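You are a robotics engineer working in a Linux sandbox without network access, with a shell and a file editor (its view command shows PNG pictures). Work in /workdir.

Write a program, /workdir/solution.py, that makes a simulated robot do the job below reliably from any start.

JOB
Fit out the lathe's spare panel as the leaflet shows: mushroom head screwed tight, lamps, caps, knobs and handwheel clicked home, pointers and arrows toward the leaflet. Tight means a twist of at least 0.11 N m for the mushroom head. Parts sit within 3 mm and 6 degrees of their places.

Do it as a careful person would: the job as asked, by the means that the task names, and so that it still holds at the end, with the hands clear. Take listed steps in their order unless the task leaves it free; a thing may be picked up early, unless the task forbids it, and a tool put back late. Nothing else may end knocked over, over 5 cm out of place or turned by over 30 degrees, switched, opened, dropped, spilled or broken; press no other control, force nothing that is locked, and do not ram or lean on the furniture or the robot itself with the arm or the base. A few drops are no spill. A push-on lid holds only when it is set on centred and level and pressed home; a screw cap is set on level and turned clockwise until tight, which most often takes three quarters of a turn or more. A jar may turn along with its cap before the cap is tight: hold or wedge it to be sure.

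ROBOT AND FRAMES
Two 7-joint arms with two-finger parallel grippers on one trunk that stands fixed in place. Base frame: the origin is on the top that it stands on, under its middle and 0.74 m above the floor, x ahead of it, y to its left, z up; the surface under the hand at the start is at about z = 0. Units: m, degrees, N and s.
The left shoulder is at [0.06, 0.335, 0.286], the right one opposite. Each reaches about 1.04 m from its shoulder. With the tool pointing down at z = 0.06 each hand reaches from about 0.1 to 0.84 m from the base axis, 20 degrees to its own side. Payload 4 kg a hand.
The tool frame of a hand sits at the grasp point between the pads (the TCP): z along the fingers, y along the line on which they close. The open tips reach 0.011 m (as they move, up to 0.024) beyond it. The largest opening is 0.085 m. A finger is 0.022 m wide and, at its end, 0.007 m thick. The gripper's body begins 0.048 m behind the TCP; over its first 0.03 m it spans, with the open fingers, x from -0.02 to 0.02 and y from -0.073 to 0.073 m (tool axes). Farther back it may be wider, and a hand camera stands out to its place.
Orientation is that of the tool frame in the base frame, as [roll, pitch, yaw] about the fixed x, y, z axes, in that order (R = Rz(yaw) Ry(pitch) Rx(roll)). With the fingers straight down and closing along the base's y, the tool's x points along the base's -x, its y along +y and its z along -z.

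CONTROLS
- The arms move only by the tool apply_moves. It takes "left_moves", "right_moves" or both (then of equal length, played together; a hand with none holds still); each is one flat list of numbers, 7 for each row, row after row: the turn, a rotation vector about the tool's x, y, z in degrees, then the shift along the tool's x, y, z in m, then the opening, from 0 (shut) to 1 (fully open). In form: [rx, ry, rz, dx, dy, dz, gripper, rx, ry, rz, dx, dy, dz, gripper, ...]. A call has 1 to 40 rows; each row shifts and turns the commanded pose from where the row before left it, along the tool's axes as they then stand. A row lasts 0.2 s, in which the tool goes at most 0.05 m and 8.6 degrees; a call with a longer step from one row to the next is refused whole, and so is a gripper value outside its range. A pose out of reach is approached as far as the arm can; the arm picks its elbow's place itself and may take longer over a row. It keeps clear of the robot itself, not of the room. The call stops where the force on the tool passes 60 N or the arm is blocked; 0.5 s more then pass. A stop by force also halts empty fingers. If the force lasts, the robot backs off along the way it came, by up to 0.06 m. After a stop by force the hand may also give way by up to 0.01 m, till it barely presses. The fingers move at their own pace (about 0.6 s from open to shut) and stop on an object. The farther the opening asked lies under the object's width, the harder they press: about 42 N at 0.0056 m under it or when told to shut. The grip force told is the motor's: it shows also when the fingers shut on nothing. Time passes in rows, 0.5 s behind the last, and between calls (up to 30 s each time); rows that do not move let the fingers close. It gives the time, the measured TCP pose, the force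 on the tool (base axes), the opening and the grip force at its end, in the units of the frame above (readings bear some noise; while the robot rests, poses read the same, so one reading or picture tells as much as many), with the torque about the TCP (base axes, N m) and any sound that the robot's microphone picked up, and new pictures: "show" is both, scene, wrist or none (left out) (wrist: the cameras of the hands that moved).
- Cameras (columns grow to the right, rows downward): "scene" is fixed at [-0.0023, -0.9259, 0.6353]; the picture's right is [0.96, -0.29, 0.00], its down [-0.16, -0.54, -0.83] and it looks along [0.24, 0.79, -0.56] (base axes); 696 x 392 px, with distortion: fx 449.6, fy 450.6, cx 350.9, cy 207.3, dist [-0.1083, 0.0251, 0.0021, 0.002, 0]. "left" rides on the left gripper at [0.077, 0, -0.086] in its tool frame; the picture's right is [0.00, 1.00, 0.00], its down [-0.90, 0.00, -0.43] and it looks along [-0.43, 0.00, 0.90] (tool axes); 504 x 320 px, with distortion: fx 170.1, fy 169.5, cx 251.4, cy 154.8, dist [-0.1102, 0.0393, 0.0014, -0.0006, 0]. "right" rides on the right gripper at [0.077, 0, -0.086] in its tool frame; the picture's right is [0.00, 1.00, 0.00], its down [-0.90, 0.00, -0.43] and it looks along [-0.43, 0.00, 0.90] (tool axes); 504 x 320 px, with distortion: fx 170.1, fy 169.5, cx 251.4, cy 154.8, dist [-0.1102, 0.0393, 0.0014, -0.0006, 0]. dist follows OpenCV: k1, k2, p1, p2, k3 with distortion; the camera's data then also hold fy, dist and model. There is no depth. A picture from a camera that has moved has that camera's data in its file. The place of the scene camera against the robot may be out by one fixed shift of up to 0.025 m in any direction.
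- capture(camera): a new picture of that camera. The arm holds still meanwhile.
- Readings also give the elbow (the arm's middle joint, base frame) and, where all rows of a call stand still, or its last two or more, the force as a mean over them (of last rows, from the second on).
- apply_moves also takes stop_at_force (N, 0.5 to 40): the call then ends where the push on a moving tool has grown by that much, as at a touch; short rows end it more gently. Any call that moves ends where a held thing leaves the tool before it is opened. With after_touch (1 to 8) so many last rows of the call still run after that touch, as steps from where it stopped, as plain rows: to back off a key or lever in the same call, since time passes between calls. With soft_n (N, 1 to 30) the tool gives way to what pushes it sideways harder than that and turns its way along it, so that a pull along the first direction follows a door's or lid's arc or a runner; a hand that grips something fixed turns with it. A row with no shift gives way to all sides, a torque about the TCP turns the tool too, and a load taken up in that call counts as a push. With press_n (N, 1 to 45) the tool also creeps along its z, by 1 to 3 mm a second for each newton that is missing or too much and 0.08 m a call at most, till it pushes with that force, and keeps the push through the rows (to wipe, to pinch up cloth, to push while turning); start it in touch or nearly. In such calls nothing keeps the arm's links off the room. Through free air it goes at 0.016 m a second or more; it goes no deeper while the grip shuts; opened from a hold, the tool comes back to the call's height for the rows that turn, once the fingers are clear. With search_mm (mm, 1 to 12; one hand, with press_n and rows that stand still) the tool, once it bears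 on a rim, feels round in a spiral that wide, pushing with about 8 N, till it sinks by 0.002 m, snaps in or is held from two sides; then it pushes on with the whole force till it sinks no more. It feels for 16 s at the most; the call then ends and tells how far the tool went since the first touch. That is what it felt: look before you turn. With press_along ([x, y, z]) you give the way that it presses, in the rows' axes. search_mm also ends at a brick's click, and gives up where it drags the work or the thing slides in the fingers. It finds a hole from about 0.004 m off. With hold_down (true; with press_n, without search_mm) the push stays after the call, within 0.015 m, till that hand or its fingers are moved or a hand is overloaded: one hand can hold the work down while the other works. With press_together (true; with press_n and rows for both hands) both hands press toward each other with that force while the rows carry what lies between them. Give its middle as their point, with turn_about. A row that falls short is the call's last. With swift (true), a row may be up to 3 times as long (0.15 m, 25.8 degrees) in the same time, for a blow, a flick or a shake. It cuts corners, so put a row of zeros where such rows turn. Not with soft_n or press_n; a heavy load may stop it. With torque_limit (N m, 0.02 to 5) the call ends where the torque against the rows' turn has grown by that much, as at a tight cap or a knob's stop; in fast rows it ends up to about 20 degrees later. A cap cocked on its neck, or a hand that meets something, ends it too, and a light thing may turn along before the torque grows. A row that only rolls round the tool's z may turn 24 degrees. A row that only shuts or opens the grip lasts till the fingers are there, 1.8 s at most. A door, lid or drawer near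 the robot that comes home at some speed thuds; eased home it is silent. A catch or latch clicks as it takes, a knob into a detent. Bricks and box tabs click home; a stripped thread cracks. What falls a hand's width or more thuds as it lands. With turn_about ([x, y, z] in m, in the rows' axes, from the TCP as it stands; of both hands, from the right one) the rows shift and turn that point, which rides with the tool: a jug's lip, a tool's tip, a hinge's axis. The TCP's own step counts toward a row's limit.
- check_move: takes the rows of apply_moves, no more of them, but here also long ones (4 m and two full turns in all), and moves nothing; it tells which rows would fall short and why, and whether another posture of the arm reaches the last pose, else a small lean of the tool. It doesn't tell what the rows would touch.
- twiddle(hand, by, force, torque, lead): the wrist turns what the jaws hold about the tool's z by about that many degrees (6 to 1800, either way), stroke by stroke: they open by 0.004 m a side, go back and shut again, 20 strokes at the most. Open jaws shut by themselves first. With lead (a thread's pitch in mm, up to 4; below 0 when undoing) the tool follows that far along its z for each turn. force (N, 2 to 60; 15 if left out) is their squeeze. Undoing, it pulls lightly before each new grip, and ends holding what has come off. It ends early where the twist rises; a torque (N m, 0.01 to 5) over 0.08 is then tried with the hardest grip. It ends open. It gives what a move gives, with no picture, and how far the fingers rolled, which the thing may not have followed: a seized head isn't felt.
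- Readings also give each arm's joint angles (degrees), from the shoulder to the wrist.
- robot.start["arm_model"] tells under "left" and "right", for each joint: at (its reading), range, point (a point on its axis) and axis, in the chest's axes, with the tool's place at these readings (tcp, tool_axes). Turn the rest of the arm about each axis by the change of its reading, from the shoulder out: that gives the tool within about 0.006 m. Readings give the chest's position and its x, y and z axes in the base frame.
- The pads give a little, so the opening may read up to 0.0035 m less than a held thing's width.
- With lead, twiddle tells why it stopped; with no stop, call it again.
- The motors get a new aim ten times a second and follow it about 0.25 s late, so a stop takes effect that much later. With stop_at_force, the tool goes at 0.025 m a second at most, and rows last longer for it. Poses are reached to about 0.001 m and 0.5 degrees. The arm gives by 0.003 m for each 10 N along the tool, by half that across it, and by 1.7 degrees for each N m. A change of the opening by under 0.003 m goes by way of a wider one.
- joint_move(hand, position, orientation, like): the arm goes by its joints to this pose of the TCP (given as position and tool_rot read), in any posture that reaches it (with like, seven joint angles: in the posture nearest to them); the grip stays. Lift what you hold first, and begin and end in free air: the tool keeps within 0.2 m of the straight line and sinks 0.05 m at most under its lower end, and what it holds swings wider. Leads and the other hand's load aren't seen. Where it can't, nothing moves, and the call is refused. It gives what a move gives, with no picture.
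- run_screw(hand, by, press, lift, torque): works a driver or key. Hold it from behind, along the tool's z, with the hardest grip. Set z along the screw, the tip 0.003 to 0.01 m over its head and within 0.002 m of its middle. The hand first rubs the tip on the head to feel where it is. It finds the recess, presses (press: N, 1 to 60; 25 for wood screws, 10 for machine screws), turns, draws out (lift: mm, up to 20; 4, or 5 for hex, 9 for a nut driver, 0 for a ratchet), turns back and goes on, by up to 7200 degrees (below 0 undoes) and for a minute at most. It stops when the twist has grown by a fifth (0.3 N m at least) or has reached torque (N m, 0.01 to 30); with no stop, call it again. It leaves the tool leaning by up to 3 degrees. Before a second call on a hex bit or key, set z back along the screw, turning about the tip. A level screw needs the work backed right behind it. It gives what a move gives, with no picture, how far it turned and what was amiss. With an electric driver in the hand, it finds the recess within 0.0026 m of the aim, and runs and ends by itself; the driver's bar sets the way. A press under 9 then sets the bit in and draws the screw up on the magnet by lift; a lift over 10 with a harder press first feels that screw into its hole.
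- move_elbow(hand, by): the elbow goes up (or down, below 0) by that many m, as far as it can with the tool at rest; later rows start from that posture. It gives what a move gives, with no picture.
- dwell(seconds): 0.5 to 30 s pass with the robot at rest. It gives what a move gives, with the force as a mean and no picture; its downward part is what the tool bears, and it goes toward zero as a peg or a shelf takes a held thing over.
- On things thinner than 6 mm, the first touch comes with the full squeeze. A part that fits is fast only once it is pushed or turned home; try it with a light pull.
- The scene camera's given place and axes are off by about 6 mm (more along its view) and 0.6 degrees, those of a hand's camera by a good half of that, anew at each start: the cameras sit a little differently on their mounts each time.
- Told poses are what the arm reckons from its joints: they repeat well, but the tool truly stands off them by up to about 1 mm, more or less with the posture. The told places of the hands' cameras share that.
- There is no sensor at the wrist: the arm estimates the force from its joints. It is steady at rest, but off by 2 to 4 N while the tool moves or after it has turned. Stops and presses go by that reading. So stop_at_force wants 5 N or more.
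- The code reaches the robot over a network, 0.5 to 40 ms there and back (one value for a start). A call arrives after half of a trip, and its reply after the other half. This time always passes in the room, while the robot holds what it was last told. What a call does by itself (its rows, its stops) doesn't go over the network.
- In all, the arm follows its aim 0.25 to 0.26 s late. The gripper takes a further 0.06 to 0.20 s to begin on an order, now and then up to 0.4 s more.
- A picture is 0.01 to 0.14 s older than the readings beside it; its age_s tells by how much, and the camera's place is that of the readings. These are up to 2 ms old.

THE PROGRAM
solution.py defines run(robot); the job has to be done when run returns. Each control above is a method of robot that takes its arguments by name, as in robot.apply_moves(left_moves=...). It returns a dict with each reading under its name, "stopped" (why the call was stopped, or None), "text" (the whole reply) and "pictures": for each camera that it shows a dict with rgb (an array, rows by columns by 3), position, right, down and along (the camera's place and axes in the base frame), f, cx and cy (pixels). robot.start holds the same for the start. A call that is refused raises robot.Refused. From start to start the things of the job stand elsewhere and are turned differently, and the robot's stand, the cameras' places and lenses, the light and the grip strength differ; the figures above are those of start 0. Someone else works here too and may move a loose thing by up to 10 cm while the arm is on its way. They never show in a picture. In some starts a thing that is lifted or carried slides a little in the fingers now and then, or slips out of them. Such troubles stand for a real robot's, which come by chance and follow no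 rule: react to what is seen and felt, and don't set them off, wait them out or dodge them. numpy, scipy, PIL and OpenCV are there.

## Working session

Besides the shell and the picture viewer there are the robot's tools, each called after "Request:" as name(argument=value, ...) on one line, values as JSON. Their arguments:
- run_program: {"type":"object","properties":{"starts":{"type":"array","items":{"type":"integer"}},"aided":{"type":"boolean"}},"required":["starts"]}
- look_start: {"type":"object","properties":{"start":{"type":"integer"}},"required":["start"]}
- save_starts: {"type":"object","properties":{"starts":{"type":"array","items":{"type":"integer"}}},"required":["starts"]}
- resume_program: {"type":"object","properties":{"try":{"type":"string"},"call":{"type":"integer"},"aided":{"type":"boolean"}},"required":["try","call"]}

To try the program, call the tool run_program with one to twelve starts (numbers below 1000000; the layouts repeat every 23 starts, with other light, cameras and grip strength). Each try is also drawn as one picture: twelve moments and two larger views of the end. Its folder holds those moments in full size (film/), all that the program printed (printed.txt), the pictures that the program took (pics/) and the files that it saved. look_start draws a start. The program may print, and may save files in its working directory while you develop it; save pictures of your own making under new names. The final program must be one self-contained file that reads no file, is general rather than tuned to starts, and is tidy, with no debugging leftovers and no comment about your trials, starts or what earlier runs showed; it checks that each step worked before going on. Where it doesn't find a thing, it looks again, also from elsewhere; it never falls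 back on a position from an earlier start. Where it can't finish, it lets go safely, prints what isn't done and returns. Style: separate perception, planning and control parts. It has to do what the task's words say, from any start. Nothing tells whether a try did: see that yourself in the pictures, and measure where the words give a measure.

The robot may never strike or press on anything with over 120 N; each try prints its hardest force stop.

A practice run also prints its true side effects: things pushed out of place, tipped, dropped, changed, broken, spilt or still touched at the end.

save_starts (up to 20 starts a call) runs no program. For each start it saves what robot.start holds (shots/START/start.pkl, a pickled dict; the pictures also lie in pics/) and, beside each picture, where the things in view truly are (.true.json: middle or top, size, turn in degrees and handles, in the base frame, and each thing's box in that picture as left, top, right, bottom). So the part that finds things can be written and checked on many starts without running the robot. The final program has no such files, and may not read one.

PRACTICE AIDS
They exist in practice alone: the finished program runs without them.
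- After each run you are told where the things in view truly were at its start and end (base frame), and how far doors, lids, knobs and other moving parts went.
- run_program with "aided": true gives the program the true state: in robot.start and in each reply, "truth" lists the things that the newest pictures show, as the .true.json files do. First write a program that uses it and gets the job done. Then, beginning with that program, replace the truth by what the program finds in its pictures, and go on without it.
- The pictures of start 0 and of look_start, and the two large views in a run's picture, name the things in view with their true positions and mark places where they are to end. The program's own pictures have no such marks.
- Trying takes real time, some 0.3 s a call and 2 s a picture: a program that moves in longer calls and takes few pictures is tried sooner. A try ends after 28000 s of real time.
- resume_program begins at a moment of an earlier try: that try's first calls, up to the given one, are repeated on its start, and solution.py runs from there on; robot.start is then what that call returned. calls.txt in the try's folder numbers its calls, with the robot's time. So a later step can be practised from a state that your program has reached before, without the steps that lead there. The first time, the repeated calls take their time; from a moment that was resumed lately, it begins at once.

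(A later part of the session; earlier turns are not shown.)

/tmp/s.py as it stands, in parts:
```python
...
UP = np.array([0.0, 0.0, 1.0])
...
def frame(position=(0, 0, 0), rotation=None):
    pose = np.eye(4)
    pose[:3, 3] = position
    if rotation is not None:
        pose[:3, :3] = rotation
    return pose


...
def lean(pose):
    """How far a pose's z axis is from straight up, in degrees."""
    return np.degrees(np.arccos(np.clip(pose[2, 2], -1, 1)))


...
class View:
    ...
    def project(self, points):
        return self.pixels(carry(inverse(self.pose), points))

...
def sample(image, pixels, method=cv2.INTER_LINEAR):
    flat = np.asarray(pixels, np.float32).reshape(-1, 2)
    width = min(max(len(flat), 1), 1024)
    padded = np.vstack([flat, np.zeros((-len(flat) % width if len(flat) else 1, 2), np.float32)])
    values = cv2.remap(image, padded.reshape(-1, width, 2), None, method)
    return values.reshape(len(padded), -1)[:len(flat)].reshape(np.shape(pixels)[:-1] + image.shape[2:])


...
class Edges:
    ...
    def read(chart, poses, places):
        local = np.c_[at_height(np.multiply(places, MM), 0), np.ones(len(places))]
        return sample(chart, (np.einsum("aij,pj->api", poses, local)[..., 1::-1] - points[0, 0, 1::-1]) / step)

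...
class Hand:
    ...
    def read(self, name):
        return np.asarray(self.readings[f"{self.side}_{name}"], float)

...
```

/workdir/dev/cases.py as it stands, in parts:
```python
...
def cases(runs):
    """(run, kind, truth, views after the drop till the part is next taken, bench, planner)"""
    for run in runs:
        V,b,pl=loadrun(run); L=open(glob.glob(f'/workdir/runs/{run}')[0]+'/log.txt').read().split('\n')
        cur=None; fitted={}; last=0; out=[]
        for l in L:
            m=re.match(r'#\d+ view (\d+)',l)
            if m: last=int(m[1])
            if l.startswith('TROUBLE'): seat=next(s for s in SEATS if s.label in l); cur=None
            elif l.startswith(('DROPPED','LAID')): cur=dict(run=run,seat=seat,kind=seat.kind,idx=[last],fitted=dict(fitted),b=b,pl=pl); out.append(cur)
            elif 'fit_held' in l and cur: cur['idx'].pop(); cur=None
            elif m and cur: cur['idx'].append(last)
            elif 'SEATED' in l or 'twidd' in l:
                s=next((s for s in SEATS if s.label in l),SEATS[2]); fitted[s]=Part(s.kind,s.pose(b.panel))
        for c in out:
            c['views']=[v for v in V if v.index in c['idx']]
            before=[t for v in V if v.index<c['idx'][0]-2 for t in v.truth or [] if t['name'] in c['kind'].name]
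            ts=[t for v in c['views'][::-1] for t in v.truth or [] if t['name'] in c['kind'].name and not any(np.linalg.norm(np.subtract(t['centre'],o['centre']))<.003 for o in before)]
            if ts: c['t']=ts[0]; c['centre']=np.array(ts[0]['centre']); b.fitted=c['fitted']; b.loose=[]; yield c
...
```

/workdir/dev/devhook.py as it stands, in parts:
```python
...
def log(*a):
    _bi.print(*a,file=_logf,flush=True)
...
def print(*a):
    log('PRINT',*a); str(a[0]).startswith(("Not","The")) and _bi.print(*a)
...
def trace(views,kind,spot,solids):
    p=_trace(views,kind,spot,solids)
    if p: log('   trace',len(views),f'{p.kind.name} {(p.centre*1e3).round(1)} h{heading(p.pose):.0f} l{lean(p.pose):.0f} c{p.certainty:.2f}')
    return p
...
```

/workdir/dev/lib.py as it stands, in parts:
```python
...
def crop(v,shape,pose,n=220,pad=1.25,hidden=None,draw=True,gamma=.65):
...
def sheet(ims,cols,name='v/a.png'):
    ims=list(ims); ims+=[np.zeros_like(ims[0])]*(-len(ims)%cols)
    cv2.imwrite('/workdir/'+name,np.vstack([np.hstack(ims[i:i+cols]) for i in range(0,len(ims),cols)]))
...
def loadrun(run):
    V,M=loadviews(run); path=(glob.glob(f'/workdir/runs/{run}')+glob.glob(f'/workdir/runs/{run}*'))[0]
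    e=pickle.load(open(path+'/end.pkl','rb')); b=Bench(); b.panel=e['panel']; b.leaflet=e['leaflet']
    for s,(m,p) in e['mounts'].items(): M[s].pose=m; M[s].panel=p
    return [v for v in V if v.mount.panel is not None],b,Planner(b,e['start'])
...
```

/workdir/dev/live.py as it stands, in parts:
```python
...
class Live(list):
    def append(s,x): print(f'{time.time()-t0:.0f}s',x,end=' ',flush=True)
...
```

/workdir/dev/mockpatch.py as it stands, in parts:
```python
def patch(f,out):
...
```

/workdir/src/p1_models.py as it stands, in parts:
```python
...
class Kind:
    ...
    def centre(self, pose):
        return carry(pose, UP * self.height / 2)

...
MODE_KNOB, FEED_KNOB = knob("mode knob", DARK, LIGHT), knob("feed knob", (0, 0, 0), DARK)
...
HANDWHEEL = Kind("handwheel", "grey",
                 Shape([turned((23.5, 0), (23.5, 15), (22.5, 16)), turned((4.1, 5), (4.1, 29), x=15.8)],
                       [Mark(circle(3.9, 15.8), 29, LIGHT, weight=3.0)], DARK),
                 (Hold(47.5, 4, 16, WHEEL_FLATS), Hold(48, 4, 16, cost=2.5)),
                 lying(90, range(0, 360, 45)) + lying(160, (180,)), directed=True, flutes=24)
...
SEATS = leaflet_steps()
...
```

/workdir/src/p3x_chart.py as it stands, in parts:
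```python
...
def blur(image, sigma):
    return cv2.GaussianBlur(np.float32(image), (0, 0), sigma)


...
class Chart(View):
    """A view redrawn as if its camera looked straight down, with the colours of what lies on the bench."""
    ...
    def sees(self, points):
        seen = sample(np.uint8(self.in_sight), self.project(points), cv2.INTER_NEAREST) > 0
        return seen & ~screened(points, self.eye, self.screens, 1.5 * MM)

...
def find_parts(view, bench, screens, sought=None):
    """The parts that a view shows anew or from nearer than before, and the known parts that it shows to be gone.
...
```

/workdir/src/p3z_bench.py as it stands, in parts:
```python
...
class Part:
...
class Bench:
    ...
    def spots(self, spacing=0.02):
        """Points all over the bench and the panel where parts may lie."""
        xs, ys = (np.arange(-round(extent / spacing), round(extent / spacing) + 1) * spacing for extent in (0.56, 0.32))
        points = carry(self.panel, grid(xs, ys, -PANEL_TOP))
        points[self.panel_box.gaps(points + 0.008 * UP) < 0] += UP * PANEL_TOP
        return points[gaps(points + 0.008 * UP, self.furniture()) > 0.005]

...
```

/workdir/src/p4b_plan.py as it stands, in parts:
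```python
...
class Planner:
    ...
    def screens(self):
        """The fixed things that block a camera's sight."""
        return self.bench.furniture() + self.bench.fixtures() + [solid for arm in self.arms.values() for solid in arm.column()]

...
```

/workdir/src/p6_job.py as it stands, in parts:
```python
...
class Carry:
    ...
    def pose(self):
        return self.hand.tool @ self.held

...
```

```bash
cd /workdir; for s in 300 301 302 303 304 305 306 307; do echo "== $s"; grep -hE "^(TROUBLE|DROPPED|PRINT|END)" runs/025_start$s/log.txt | grep -v " none$" | sed 's/PRINT Setback://; s/TROUBLE/T/' | cut -c1-130 | tr '\n' '|' | cut -c1-1800; echo; done
```

```text
== 300
T stop collar drop|DROPPED [('stop collar', [0.066, -0.061, 0.005], 0)] [ 0.06 -0.06  0.11]| stopped in row 20 (left hand): the held thing left the tool; the commanded pose is now the measured one| the fingers do not have the stop collar|T scale ring drop|T START lamp drop|DROPPED [('pilot lamp', [0.121, 0.273, 0.006], 90), ('pilot lamp', [0.157, 0.327, 0.011], 0)] [0.11 0.23 0.11]|T HOLD lamp drop|DROPPED [('pilot lamp', [0.25, 0.112, 0.059], 0)] [0.12 0.28 0.12]|T RESET key cap drop|DROPPED [('reset key cap', [0.232, -0.222, 0.008], 0)] [ 0.23 -0.22  0.11]|T MODE knob drop|DROPPED [('mode knob', [0.112, -0.173, 0.013], 0)] [ 0.11 -0.17  0.11]|T FEED knob panel|DROPPED [('feed knob', [0.345, -0.083, 0.058], 0)] [ 0.34 -0.08  0.16]|T handwheel panel|DROPPED [('handwheel', [0.275, -0.105, 0.073], 0)] [ 0.28 -0.11  0.17]|PRINT The panel is fitted out.|END 895 calls 184 views 2536 s real|

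== 301
T stop collar panel|T scale ring panel|T START lamp panel|DROPPED [('pilot lamp', [0.223, 0.013, 0.007], 77), ('pilot lamp', [0.224, 0.16, 0.011], 0)] [0.21 0.01 0.16]| no hand can get at the pilot lamp| no hand can get at the pilot lamp| no hand can get at the pilot lamp| no hand can get at the pilot lamp| no hand can get at the pilot lamp| no hand can get at the pilot lamp| no hand can get at the pilot lamp| no hand can get at the pilot lamp|T MODE knob drop|DROPPED [('mode knob', [0.276, -0.613, 0.013], 0)] [ 0.28 -0.61  0.11]|T FEED knob drop|DROPPED [('feed knob', [0.028, -0.252, 0.013], 0)] [ 0.02 -0.25  0.11]| no clear way for the left hand| no clear way for the left hand|T handwheel panel|DROPPED [('handwheel', [0.127, -0.367, 0.015], 0)] [ 0.2  -0.27  0.17]| no hand can get at the pilot lamp| no hand can get at the pilot lamp| no hand can get at the pilot lamp|END 829 calls 177 views 4501 s real|

== 302
T HOLD lamp drop|DROPPED [('pilot lamp', [0.379, 0.232, 0.006], 90), ('pilot lamp', [0.25, 0.112, 0.059], 0)] [0.37 0.22 0.11]|T JOG key cap drop|DROPPED [('jog key cap', [0.369, -0.211, 0.008], 0)] [ 0.37 -0.21  0.11]|T RESET key cap panel|DROPPED [('reset key cap', [0.176, -0.072, 0.011], 90)] [ 0.21 -0.07  0.16]|T MODE knob panel|DROPPED [('mode knob', [0.345, -0.001, 0.058], 130)] [0.33 0.03 0.16]|PRINT No mode knob is to be found.|T FEED knob panel|DROPPED [('feed knob', [0.334, -0.079, 0.058], 0)] [ 0.33 -0.07  0.16]|T handwheel panel|DROPPED [('handwheel', [0.29, -0.504, 0.024], 90)] [ 0.27 -0.12  0.17]|PRINT No handwheel is to be found.|END 1084 calls 248 views 4508 s real|

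== 303
T scale ring panel|DROPPED [('scale ring', [0.275, -0.205, 0.05], 0)] [ 0.28 -0.21  0.15]|PRINT No scale ring is to be found.|T START lamp panel|DROPPED [('pilot lamp', [0.182, -0.015, 0.006], 90)] [0.25 0.01 0.16]|T HOLD lamp panel|DROPPED [('pilot lamp', [0.25, 0.012, 0.059], 2), ('pilot lamp', [0.436, 0.297, 0.006], 90)] [0.44 0.29 0.11]|T HOLD cap drop|DROPPED [('button cap', [0.25, 0.012, 0.062], 0), ('button cap', [0.38, 0.243, 0.015], 0)] [0.38 0.24 0.11]|T JOG key cap panel|DROPPED [('jog key cap', [0.267, -0.119, 0.053], 0)] [ 0.27 -0.12  0.16]|T RESET key cap panel|DROPPED [('reset key cap', [0.23, -0.191, 0.056], 90)] [ 0.25 -0.19  0.16]|T MODE knob panel|DROPPED [('mode knob', [0.313, -0.121, 0.058], 130)] [ 0.33 -0.09  0.16]| no hand can get at the mode knob| no hand can get at the mode knob| no hand can get at the mode knob| no hand can get at the mode knob| no hand can get at the mode knob| no hand can get at the mode knob| no hand can get at the mode knob| no hand can get at the mode knob|PRINT No scale ring is to be found.| no hand can get at the mode knob| no hand can get at the mode knob| no hand can get at the mode knob| no hand can get at the mode knob| no hand can get at the mode knob| no hand can get at the mode knob| no hand can get at the mode knob| no hand can get at the mode knob|END 1127 calls 239 views 4967 s real|

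== 304
T stop collar panel|DROPPED [('stop collar', [0.322, 0.201, 0.005], 180)] [0.33 0.12 0.15]| the fingers do not have the stop collar|T mushroom head panel|DROPPED [('mushroom head', [0.312, 0.437, 0.018], 60)] [0.32 0.14 0.17]|T START cap drop|DROPPED [('button cap', [0.191, -0.006, 0.015], 0), ('button cap', [0.157, 0.318, 0.015], 0)] [ 0.19 -0.01  0.11]|T HOLD cap drop|DROPPED [('button cap', [0.25, 0.112, 0.062], 0), ('button cap', [0.151, 0.307, 0.015], 0)] [0.16 0.32 0.11]|T JOG key cap panel|DROPPED [('jog key cap', [0.35, 0.015, 0.053], 0)] [0.25 0.   0.16]|T RESET key cap drop|DROPPED [('reset key cap', [0.505, -0.384, 0.008], 0)] [ 0.52 -0.39  0.11]|T MODE knob drop|DROPPED [('mode knob', [0.177, -0.35, 0.013], 130)] [ 0.18 -0.34  0.11]|T FEED knob drop|DROPPED [('feed knob', [0.14, -0.125, 0.013], 130)] [ 0.13 -0.17  0.11]|PRINT The panel is fitted out.|END 782 calls 159 views 2368 s real|

== 305
T START lamp drop|DROPPED [('pilot lamp', [0.247, 0.08, 0.006], 90)] [0.26 0.09 0.11]|T START cap panel|DROPPED [('button cap', [0.3, 0.196, 0.015], 180), ('button cap', [0.4, 0.218, 0.015], 0)] [0.25 0.03 0.16]|T JOG key cap panel|DROPPED [('jog key cap', [0.324, -0.161, 0.053], 0)] [ 0.27 -0.14  0.16]|T RESET key cap drop|DROPPED [('reset key cap', [0.163, -0.358, 0.008], 0)] [ 0.16 -0.36  0.11]|T MODE knob panel|DROPPED [('mode knob', [0.272, -0.015, 0.06], 118)] [ 0.33 -0.07  0.16]|PRINT No mode knob is to be found.|T handwheel panel|DROPPED [('handwheel', [0.179, -0.228, 0.009], 158)] [ 0.23 -0.22  0.17]| no hand can get at the mode knob| no hand can get at the mode knob| no hand can get at the mode knob| no hand can get at the mode knob| no hand can get at the mode knob| no hand can get at the mode knob| no hand can get at the mode knob| no hand can get at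 the mode knob|PRINT Not done: MODE knob|END 1052 calls 217 views 4199 s real|

== 306
T stop collar drop|DROPPED [('stop collar', [0.49, 0.101, 0.005], 0)] [0.49 0.1  0.11]|T scale ring drop|DROPPED [('scale ring', [0.365, -0.459, 0.005], 0)] [ 0.37 -0.46  0.11]|T mushroom head panel|DROPPED [('mushroom head', [0.295, 0.019, 0.014], 180)] [ 0.33 -0.09  0.17]|T START lamp panel|DROPPED [('pilot lamp', [0.219, -0.04, 0.006], 90), ('pilot lamp', [0.199, -0.041, 0.006], 90)] [ 0.24 -0.1   0.16]| no hand can get at the pilot lamp|T HOLD lamp panel|DROPPED [('pilot lamp', [0.25, -0.088, 0.059], 0), ('pilot lamp', [0.284, -0.07, 0.051], 90)] [ 0.25 -0.13  0.16]|T HOLD cap panel|DROPPED [('button cap', [0.25, -0.088, 0.062], 0), ('button cap', [0.154, -0.121, 0.015], 180)] [ 0.25 -0.14  0.16]|T JOG key cap panel|DROPPED [('jog key cap', [0.174, -0.261, 0.008], 0)] [ 0.21 -0.2   0.16]|T MODE knob panel|DROPPED [('mode knob', [0.298, -0.16, 0.058], 0)] [ 0.3  -0.16  0.16]|T FEED knob drop|DROPPED [('feed knob', [0.167, -0.543, 0.013], 0)] [ 0.16 -0.54  0.11]|T handwheel panel|PRINT The panel is fitted out.|END 1145 calls 238 views 3933 s real|

== 307
T stop collar drop|DROPPED [('stop collar', [0.539, 0.279, 0.005], 0)] [0.54 0.28 0.11]|T scale ring panel|DROPPED [('scale ring', [0.284, -0.237, 0.005], 180)] [ 0.29 -0.15  0.16]|T mushroom head panel|DROPPED [('mushroom head', [0.366, 0.193, 0.014], 180)] [0.35 0.14 0.17]|T START lamp panel|DROPPED [('pilot lamp', [0.153, 0.043, 0.006], 90), ('pilot lamp', [0.158, -0.013, 0.011], 0)] [0.22 0.1  0.16]|T HOLD lamp panel|DROPPED [('pilot lamp', [0.43, 0.426, 0.006], 90), ('pilot lamp', [0.25, 0.112, 0.059], 0)] [0.45 0.43 0.11]|T HOLD cap drop|DROPPED [('button cap', [0.25, 0.112, 0.062], 0), ('button cap', [0.373, 0.389, 0.015], 180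)] [0.33 0.35 0.11]|T JOG key cap panel|DROPPED [('jog key cap', [0.011, -0.064, 0.008], 180)] [ 0.25 -0.03  0.16]| no hand can get at the jog key cap| no hand can get at the jog key cap| no hand can get at the jog key cap| no hand can get at the jog key cap| no hand can get at the jog key cap| no hand can get at the jog key cap| no hand can get at the jog key cap| no hand can get at the jog key cap|T MODE knob drop|DROPPED [('mode knob', [0.158, -0.28, 0.013], 0)] [ 0.16 -0.28  0.11]|T FEED knob drop|DROPPED [('feed knob', [0.287, -0.323, 0.013], 0)] [ 0.29 -0.32  0.11]| no hand can get at the jog key cap| no hand can get at the jog key cap| no hand can get at the jog key cap| no hand can get at the jog key cap| no hand can get at the jog key cap| no hand can get at the jog key cap|END 1063 calls 200 views 4534 s real|
```

```bash
cd /workdir && awk '/TROUBLE MODE knob/,/TROUBLE FEED/' runs/025_start302/log.txt | grep -E "trace|comb" | cut -c1-110 | head -30; echo; awk '/TROUBLE handwheel/,0' runs/025_start302/log.txt | grep -E "trace|comb|identify|find_parts.*handwheel" | cut -c1-150 | head -50; echo;  awk '/TROUBLE MODE knob/,/TROUBLE FEED/' runs/025_start305/log.txt | grep -E "trace|comb" | cut -c1-110 | head -20
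```

```text
   comb (118.1s) mode knob 30
   comb (381.5s) mode knob 120
   comb (99.3s) mode knob 30

   find_parts (1.1s) ['handwheel [ 204. -260.   14.] h29 l0 c2.29 d0.16'] gone []
   identify (5.3s) handwheel [ 204.4 -260.2   14.5] h29 l0 c2.13
   comb (166.1s) handwheel 30
   find_parts (3.3s) ['handwheel [ 290. -502.   23.] h-75 l90 c1.81 d0.21'] gone []
   find_parts (0.8s) [] gone ['handwheel']
   find_parts (3.2s) ['handwheel [ 290. -502.   23.] h-75 l90 c1.82 d0.21'] gone []
   find_parts (0.8s) [] gone ['handwheel']
   find_parts (3.0s) ['handwheel [ 290. -502.   23.] h-75 l90 c1.81 d0.21'] gone []
   find_parts (0.8s) [] gone ['handwheel']
   find_parts (3.1s) ['handwheel [ 290. -502.   23.] h-75 l90 c1.80 d0.21'] gone []
   find_parts (0.8s) [] gone ['handwheel']
   find_parts (3.2s) ['handwheel [ 290. -502.   23.] h-74 l90 c1.82 d0.21'] gone []
   find_parts (0.7s) [] gone ['handwheel']
   find_parts (2.2s) ['handwheel [ 290. -502.   23.] h-75 l90 c1.81 d0.21'] gone []
   find_parts (0.6s) [] gone ['handwheel']
   find_parts (2.9s) ['handwheel [ 290. -502.   23.] h-75 l90 c1.82 d0.21'] gone []
   find_parts (0.6s) [] gone ['handwheel']
   find_parts (2.8s) ['handwheel [ 290. -502.   23.] h-75 l90 c1.77 d0.21'] gone []
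   find_parts (0.6s) [] gone ['handwheel']
   find_parts (2.4s) ['handwheel [ 290. -502.   23.] h-74 l90 c1.81 d0.21'] gone []
   find_parts (0.7s) [] gone ['handwheel']
   find_parts (2.4s) ['handwheel [ 290. -502.   23.] h-75 l90 c1.81 d0.21'] gone []
   find_parts (0.7s) [] gone ['handwheel']
   find_parts (3.2s) ['handwheel [ 290. -502.   23.] h-74 l90 c1.83 d0.21'] gone []
   find_parts (0.7s) [] gone ['handwheel']
   find_parts (3.1s) ['handwheel [ 290. -502.   23.] h-75 l90 c1.81 d0.21'] gone []
   find_parts (0.8s) [] gone ['handwheel']
   find_parts (3.2s) ['handwheel [ 290. -502.   23.] h-75 l90 c1.82 d0.21'] gone []
   find_parts (0.9s) [] gone ['handwheel']
   find_parts (3.0s) ['handwheel [ 290. -502.   23.] h-75 l90 c1.81 d0.21'] gone []
   find_parts (0.8s) [] gone ['handwheel']
   find_parts (3.7s) ['handwheel [ 290. -502.   23.] h-75 l90 c1.81 d0.21'] gone []
   find_parts (0.8s) [] gone ['handwheel']
   find_parts (3.3s) ['handwheel [ 290. -502.   23.] h-74 l90 c1.81 d0.21'] gone []
   find_parts (0.9s) [] gone ['handwheel']
   find_parts (3.3s) ['handwheel [ 290. -502.   23.] h-75 l90 c1.81 d0.21'] gone []
   find_parts (0.8s) [] gone ['handwheel']
   find_parts (3.3s) ['handwheel [ 290. -502.   23.] h-75 l90 c1.82 d0.21'] gone []
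   find_parts (0.7s) [] gone ['handwheel']
   find_parts (3.1s) ['handwheel [ 290. -502.   23.] h-75 l90 c1.81 d0.21'] gone []
   find_parts (0.8s) [] gone ['handwheel']
   find_parts (3.1s) ['handwheel [ 290. -502.   23.] h-75 l90 c1.81 d0.21'] gone []
   find_parts (0.7s) [] gone ['handwheel']
   find_parts (3.1s) ['handwheel [ 290. -502.   23.] h-75 l90 c1.83 d0.21'] gone []
   find_parts (0.8s) [] gone ['handwheel']
   find_parts (3.2s) ['handwheel [ 290. -502.   23.] h-75 l90 c1.80 d0.21'] gone []
   find_parts (0.7s) [] gone ['handwheel']
   find_parts (2.9s) ['handwheel [ 290. -502.   23.] h-75 l90 c1.82 d0.21'] gone []
   find_parts (0.8s) [] gone ['handwheel']
   find_parts (2.8s) ['handwheel [ 290. -502.   23.] h-75 l90 c1.82 d0.21'] gone []

   trace 9 mode knob [272.3 -14.9  59.5] h24 l116 c1.90
   trace 4 mode knob [272.2 -14.9  59.6] h25 l115 c1.57
   comb (124.8s) mode knob 30
   trace 48 mode knob [272.3 -14.8  59.4] h24 l117 c1.87
   trace 4 mode knob [271.9 -14.9  59.8] h29 l116 c1.59
   comb (427.3s) mode knob 120
   trace 9 mode knob [271.9 -14.7  59.4] h24 l115 c1.77
   trace 4 mode knob [272.  -15.2  59.5] h25 l116 c1.78
   comb (20.2s) mode knob 30
```

```bash
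cd /workdir && awk '/TROUBLE handwheel/,0' runs/025_start302/log.txt | grep -B3 -m2 "gone \['handwheel'\]" | grep view | cut -c1-60; sed -n 1,200p dev/lib.py | cut -c1-220
```

```text
#871 view 178 right  [('TIPPED', 'mode knob', [0.345, -0.002
#877 view 180 right  [('TIPPED', 'mode knob', [0.345, -0.002
import glob,pickle,time,sys,os
for _f in sorted(glob.glob('/workdir/src/p*.py')): exec(compile(open(_f).read(),_f,'exec'))
np.set_printoptions(precision=2,suppress=True,linewidth=170)
def oldviews(run,mounts):
    out=[]
    for l in pickle.load(open(f'/workdir/runs/{run}/log.pkl','rb')):
        h=l['hand']; r=l['read']
        v=View(l['pic'],frame(r[h+'_position'],Rotation.from_euler('xyz',r[h+'_tool_rot'],degrees=True).as_matrix()),r[h+'_opening'],mounts[h]); v.tag=l['tag']; v.hand=h; out.append(v)
    return out
def crop(v,shape,pose,n=220,pad=1.25,hidden=None,draw=True,gamma=.65):
    uv=v.project(carry(pose,np.vstack([shape.corners,shape.points]))); c=(uv.min(0)+uv.max(0))/2; half=max((uv.max(0)-uv.min(0)).max()/2*pad,12); k=n/2/half
    g=(np.arange(n)-n/2+.5)/k; im=sample(v.rgb,np.stack(np.meshgrid(g+c[0],g+c[1]),-1),cv2.INTER_CUBIC)
    im=np.ascontiguousarray((255*(im.clip(0,255)/255)**gamma).astype(np.uint8)[...,::-1])
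    if draw:
        for p in (Edges(v,shape,pose,hidden).pixels-c)*k+n/2-.5:
            x,y=np.round(p).astype(int)
            if 0<=x<n-1 and 0<=y<n-1: im[y,x:x+2]=(255,0,255)
    return im
def sheet(ims,cols,name='v/a.png'):
    ims=list(ims); ims+=[np.zeros_like(ims[0])]*(-len(ims)%cols)
    cv2.imwrite('/workdir/'+name,np.vstack([np.hstack(ims[i:i+cols]) for i in range(0,len(ims),cols)]))
def show(T): return np.r_[T[:3,3]*1e3,np.degrees(rotation_vector(T[:3,:3]))]
def loadviews(run,own=True):
    run=(glob.glob(f'/workdir/runs/{run}')+glob.glob(f'/workdir/runs/{run}*'))[0]
    out=[]; f=open(run+'/views.pkl','rb'); M={h:Mount() for h in HANDS}
    while True:
        try: d=pickle.load(f)
        except Exception: break
        v=View(d['pic'],d['tool'],d['opening'],M[d['side']]); v.side=d['side']; v.truth=d['truth']; v.call=d['call']; v.index=len(out); out.append(v)
        if own: M[d['side']].pose=d['mount']
    return out,M
NAMES={k.name:k for k in KINDS}
def loadrun(run):
    V,M=loadviews(run); path=(glob.glob(f'/workdir/runs/{run}')+glob.glob(f'/workdir/runs/{run}*'))[0]
    e=pickle.load(open(path+'/end.pkl','rb')); b=Bench(); b.panel=e['panel']; b.leaflet=e['leaflet']
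    for s,(m,p) in e['mounts'].items(): M[s].pose=m; M[s].panel=p
    return [v for v in V if v.mount.panel is not None],b,Planner(b,e['start'])
def trueparts(v,top=.04):
    out=[]
    for t in v.truth or []:
        c=np.array(t['centre']); kind=NAMES.get(t['name'])
        if t['name']=='button cap':
            rgb=sample(v.rgb,v.project(c[None]+[0,0,.01]))[0]; kind=GREEN_CAP if rgb[1]>rgb[0] else RED_CAP
        if kind is None or t['foot_top_z'][0]>.001: continue
        p=Part(kind,frame((c[0],c[1],0))@turn('z',t['yaw']*kind.directed)); p.t=t; out.append(p)
    return out
```

```bash
cd /workdir && cat > dev/t60.py <<'E'
from dev.lib import *
V,b,P=loadrun('025_start302'); W={v.index:v for v in V}
ims=[]
f,g=find_parts(W[177],b,P.screens(),HANDWHEEL); p=f[0]
print(p.pose)
for i in (177,178):
    v=W[i]; ims.append(crop(v,HANDWHEEL.shape,p.pose,300,2.5))
    c=Chart(v,b,P.screens()); print(c.patch(HANDWHEEL,p.pose), v.eye)
    u=copy.copy(c); u.rgb=np.float32(np.dstack([c.colours['grey']*255,c.clear*120,c.clear*0])); ims.append(crop(u,HANDWHEEL.shape,p.pose,300,2.5))
# knob
C=np.array([0.345,-0.002,0.058]); U=[v for v in V if 110<v.index<175 and v.sees(C[None])[0]]
U.sort(key=lambda v:np.linalg.norm(v.eye-C)); print([v.index for v in U[:8]])
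for v in U[:8]: ims.append(crop(v,MODE_KNOB.shape,frame(C-UP*.013),300,2.5,draw=False))
sheet(ims,4)
E
OMP_NUM_THREADS=1 python -m dev.t60
```

```text
[[ 0.15  0.22 -0.96  0.3 ]
 [-0.54 -0.8  -0.27 -0.5 ]
 [-0.83  0.56  0.    0.02]
 [ 0.    0.    0.    1.  ]]
(array([0.87], dtype=float32), array([0.99])) [ 0.3  -0.51  0.23]
(array([0.21], dtype=float32), array([1.])) [ 0.43 -0.45  0.19]
[152, 148, 159, 171, 147, 146, 116, 160]
```

View /workdir/v/a.png

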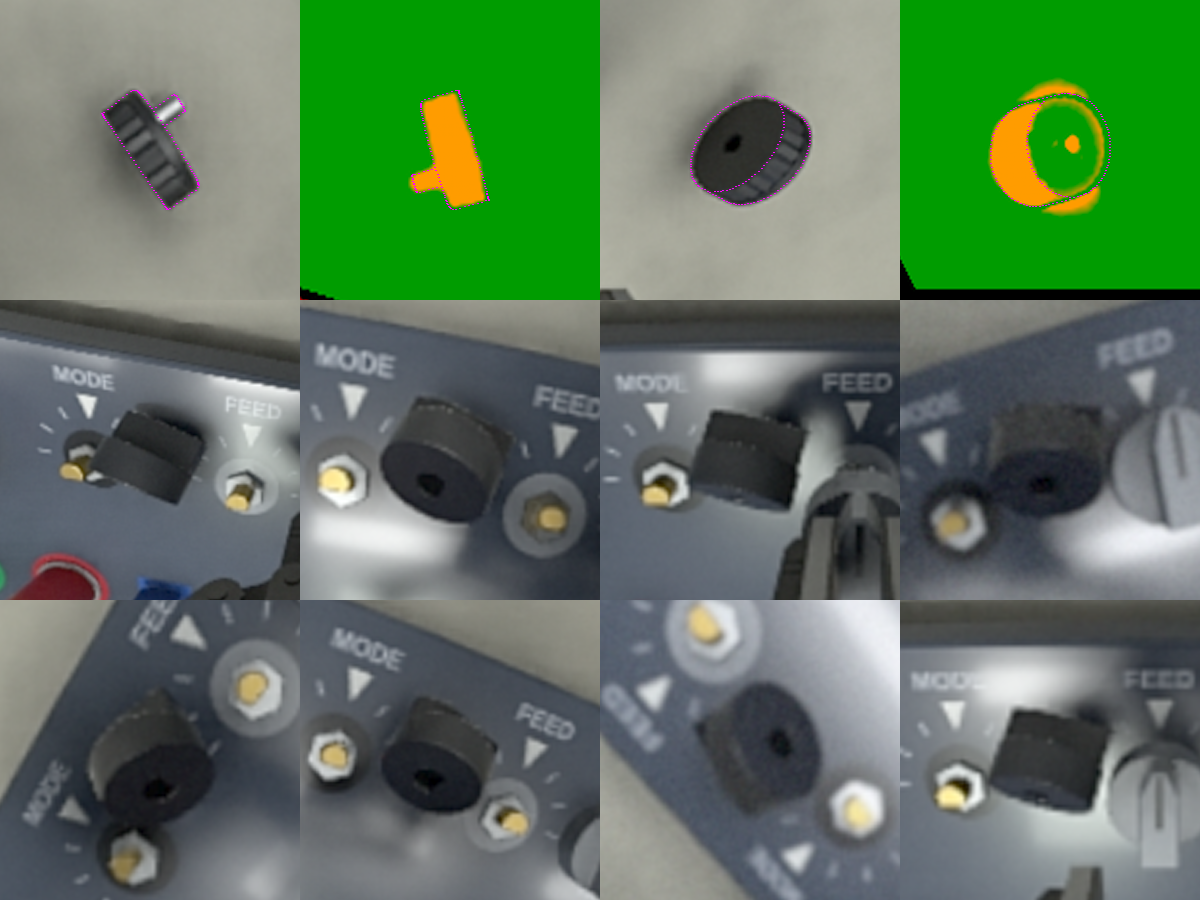

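```bash
cd /workdir && cat > dev/t61.py <<'E'
from dev.lib import *
import dev.lib as L
V,b,P=loadrun('025_start302'); W={v.index:v for v in V}
c=Chart(W[178],b,P.screens()); rel=blur(c.rgb,.8)/np.median(c.rgb[c.clear],axis=0); print(np.log(sample(np.float32(rel),c.project(np.array([[.303,-.49,.02]])))+.03))
for s in SEATS[:9]: b.fitted[s]=Part(s.kind,s.pose(b.panel))
C=np.array([0.345,-0.002,0.058])
import re
txt=open('runs/025_start302/log.txt').read(); a=txt.index("DROPPED [('mode"); e=txt.index('comb',a)
ids=[int(x) for x in re.findall(r'view (\d+)',txt[a:e])]; print(ids)
S=P.screens(); pts=b.spots(.058); pts=pts[np.argsort(np.linalg.norm(pts-C,axis=1))[:3]]
L.SURE=0
_P=L.Part
def PP(k,T,e,traced): print('   ',(k.centre(T)-C)*1e3,round(lean(T)),round(e,2)); return _P(k,T,e,traced=traced)
L.Part=PP
for q in pts:
    print((q-C)*1e3); trace([W[i] for i in ids],MODE_KNOB,q,S)
E
OMP_NUM_THREADS=1 python -m dev.t61
```

```text
[[-1.9  -1.88 -1.89]]
[92, 93, 94, 95, 96, 97, 98, 99, 100]
[  7.48   2.34 -12.92]
    [-4.8   0.57 -4.82] 174 1.04
    [-3.99  0.76 -4.9 ] 176 0.98
    [-0.8   1.06 -0.8 ] 130 1.52
    [-0.8   1.04 -0.84] 130 1.52
    [42.99  5.29  3.47] 88 0.44
    [-4.81  0.75 -4.72] 175 1.05
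[-50.52   2.45 -12.92]
    [-20.72 -28.7   12.19] 10 0.5
    [-23.45 -27.55  11.34] 20 0.45
    [-26.3  -23.86  15.54] 68 0.48
    [-34.14 -15.16  17.29] 92 0.59
    [-20.57 -28.97  11.33] 10 0.62
[  7.37 -55.66 -12.92]
    [ 14.2  -45.94  -1.02] 7 0.69
    [ 11.23 -47.23  -0.3 ] 21 0.55
    [-22.39 -26.27  18.86] 30 0.36
    [-24.05 -28.23  16.46] 39 0.42
    [ 14.04 -47.42   0.23] 113 0.77
    [ 21.27 -78.39   3.19] 86 1.05
    [ 14.21 -45.91  -1.08] 7 0.69
```

```bash
cd /workdir && for s in 301 303 305 307; do grep -B3 -m1 "no hand can" runs/025_start$s/log.txt | cut -c1-200; done; cat src/p4a_arm.py | sed -n 1,140p
```

```text
   find_parts (0.7s) [] gone []
   identify (1.7s) pilot lamp [222.   13.2   6. ] h65 l90 c1.43
   plan (20.1s) ===== HOLD lamp [212.  17.   6.  16.  89. -16.] None
PRINT Setback: no hand can get at the pilot lamp
   trace 4 mode knob [ 313.5 -121.5   57.7] h82 l129 c2.37
   comb (17.7s) mode knob 30
   plan (16.4s) ===== MODE knob [ 311. -131.   66. -107.  -90.  -53.] None
PRINT Setback: no hand can get at the mode knob
   trace 4 mode knob [272.  -15.2  59.5] h25 l116 c1.78
   comb (20.2s) mode knob 30
   plan (19.5s) ===== MODE knob [ 282.  -20.   65. -134.   -3.   74.] None
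PRINT Setback: no hand can get at the mode knob
   find_parts (0.8s) [] gone []
   identify (4.1s) jog key cap [ 11.  -64.1   7.5] h20 l180 c2.09
   plan (16.6s) ===== JOG key cap [ 11. -64.  15. 177.  31.  -0.] None
PRINT Setback: no hand can get at the jog key cap


# ======================================================================================
# Planning
# ======================================================================================

class Arm:
    """The kinematics of one arm, built from the robot's own description of it."""

    def __init__(self, model, chest):
        self.zero, self.limits = np.radians(model["at"]), np.radians(model["range"])
        self.points = carry(chest, model["point"])
        self.axes = unit(np.array(model["axis"]) @ chest[:3, :3].T)
        self.tool = chest @ frame(model["tcp"], Rotation.from_matrix(np.transpose(model["tool_axes"])).as_matrix())
        self.base = self.points[1] * [1, 1, 0]
        self.wrist = carry(inverse(self.tool), self.points[5])
        self.sense = np.sign(self.axes[0, 2])

    def chain(self, joints):
        """The joints' points and axes and the tool's pose."""
        rotation, offset = np.eye(3), np.zeros(3)
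        points, axes = np.empty((7, 3)), np.empty((7, 3))
        for index, angle in enumerate(joints - self.zero):
            points[index], axes[index] = rotation @ self.points[index] + offset, rotation @ self.axes[index]
            rotation = rotation @ spin(self.axes[index] * angle)
            offset = points[index] - rotation @ self.points[index]
        return points, axes, frame(offset, rotation) @ self.tool

    def solve(self, goal, joints, free=(1,) * 7):
        """The nearest joint angles that bring the tool to the goal, or None."""
        for _ in range(15):
            points, axes, tool = self.chain(joints)
            error = np.r_[goal[:3, 3] - tool[:3, 3], 0.3 * rotation_vector(goal[:3, :3] @ tool[:3, :3].T)]
            if np.linalg.norm(error) < 0.5 * MM:
                inside = np.all((joints > self.limits[:, 0] + 0.02) & (joints < self.limits[:, 1] - 0.02))
                return joints if inside else None
            jacobian = np.c_[np.cross(axes, tool[:3, 3] - points), 0.3 * axes].T * free
            step = jacobian.T @ np.linalg.solve(jacobian @ jacobian.T + 1e-4 * np.eye(6), error)
            joints = joints + step / max(1.0, np.abs(step).max() / 0.5)
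        return None

    def stance(self, tool):
        """A tool pose as radius, bearing, height, twist against the bearing, and two angles of lean."""
        x, y, z = tool[:3, 3] - self.base
        swing = unit(np.cross(tool[:3, 2], UP)) * np.arccos(np.clip(-tool[2, 2], -1, 1))
        bearing, yaw = np.degrees(np.arctan2(y, x)), heading(spin(-swing) @ tool[:3, :3])
        return np.r_[np.hypot(x, y), bearing, z, wrap(yaw - bearing), carry(turn("z", -bearing), swing)[:2]]

    def pose(self, radius, bearing, height, twist, *swing):
        """The tool pose of a stance."""
        leaning = frame((radius, 0, height), spin(np.r_[swing or (0, 0), 0]))
        return frame(self.base) @ turn("z", bearing) @ leaning @ turn("z", twist) @ DOWN

    def leaning_out(self, tool, pivot, degrees):
        """The tool swung about one of its points so that the fingers point away from the arm's base."""
        point = carry(tool, pivot)
        swing = spin(unit(np.cross(point - self.base, UP)) * np.radians(degrees))
        return frame(point, swing) @ frame(-point) @ tool

    def at_level(self, stance, height):
        """The stance at another height, drawn in as far as the arm's length then asks for."""
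        spans = [carry(self.pose(stance[0], stance[1], z, *stance[3:]), self.wrist) - self.points[1] for z in (stance[2], height)]
        farthest = np.sqrt(max(0.69, np.linalg.norm(spans[0])) ** 2 - spans[1][2] ** 2)
        return np.r_[stance[0] - max(np.linalg.norm(spans[1][:2]) - farthest, 0), stance[1], height, stance[3:]]

    def upright(self, tool):
        """The joint angles for a tool pose with the elbow straight up, or None."""
        _, bearing, _, twist = self.stance(tool)[:4]
        guess = np.radians([self.sense * bearing, 30, 0, 95, 0, 55, self.sense * twist])
        return self.solve(tool, guess, free=(1, 1, 0, 1, 1, 1, 1))

    def strain(self, tool):
        """A cost that grows toward the ends of the arm's reach and of the wrist's turn."""
        span = np.linalg.norm(carry(tool, self.wrist) - self.points[1])
        _, bearing, _, twist = np.abs(self.stance(tool)[:4])
        if not 0.258 < span < 0.722 or twist > 160 or bearing > 125:
            return np.inf
        return 3 * ramp(span, 0.33, 0.258) ** 2 + 3 * ramp(span, 0.64, 0.722) ** 2 + twist / 200 + 3 * ramp(twist, 110, 160)

    def links(self, joints):
        """Spheres along the upper arm and the forearm."""
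        shoulder, elbow, wrist = self.chain(joints)[0][[1, 3, 5]]
        return np.vstack([np.linspace(shoulder, elbow, 8)[3:], np.linspace(elbow, wrist, 7)[1:]]), np.full(11, 0.065)

    def column(self):
        return [drum(frame(self.base), 0.049, 0.25), capsule(self.points[1] - 0.02 * UP, self.points[1], 0.075)]

    def solids(self, joints):
        points, _, tool = self.chain(joints)
        return self.column() + [capsule(points[1], points[3], 0.065), capsule(points[3], points[5], 0.065),
                                block(tool, (-0.045, -0.06, -0.33), (0.08, 0.06, 0.01), pad=0.02)]


@lru_cache(maxsize=None)
def hand_spheres(opening_mm):
    """Points all over the hand in its tool frame, each with the margin that it keeps."""
    centres, radii = [], []
    for index, solid in enumerate(hand_solids(opening_mm)):
        spacing, margin = (4, 1) if index < 2 else (9, 2.5) if index < 6 else (16, 4)
        points = []
        for corners in solid[ConvexHull(solid).simplices]:
            count = int(np.ptp(corners, axis=0).max() / spacing) + 1
            shares = [(a, b, count - a - b) for a in range(count + 1) for b in range(count + 1 - a)]
            points.append(np.array(shares) / count @ corners)
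        points = np.vstack([solid] + points)
        points = points[np.unique(np.round(points / spacing), axis=0, return_index=True)[1]]
        centres.append(points * MM)
        radii.append(np.full(len(points), margin * MM))
    return np.vstack(centres), np.concatenate(radii)


def hand_room(tool, opening, solids, load=None):
    """The clearance of a hand, and of the points of its load, from the solids."""
    centres, radii = hand_spheres(round(opening / MM))
    if load is not None:
        centres, radii = np.vstack([centres, load]), np.r_[radii, np.zeros(len(load))]
    return clearance(carry(tool, centres), radii, solids)


def straight(start, goal, step, degrees=7.0):
    """The poses after `start` on the straight way to `goal`."""
    vector = rotation_vector(start[:3, :3].T @ goal[:3, :3])
    count = int(np.ceil(max(distance(start, goal) / step, angle_between(start, goal) / degrees, 1)))
    return [frame(start[:3, 3] + share * (goal[:3, 3] - start[:3, 3]), start[:3, :3] @ spin(share * vector))
            for share in np.arange(1, count + 1) / count]


def cheapest(options, least, extra, bound=np.inf):
    """The lowest total of `least` and `extra` under the bound, with its option; `extra` is slow to work out."""
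    best = None
    for cost, option in sorted(((least(option), option) for option in options), key=lambda pair: pair[0]):
        if cost >= bound:
            break
        cost += extra(option)
        if cost < bound:
            bound, best = cost, option
    return (np.inf, None) if best is None else (bound, best)
```

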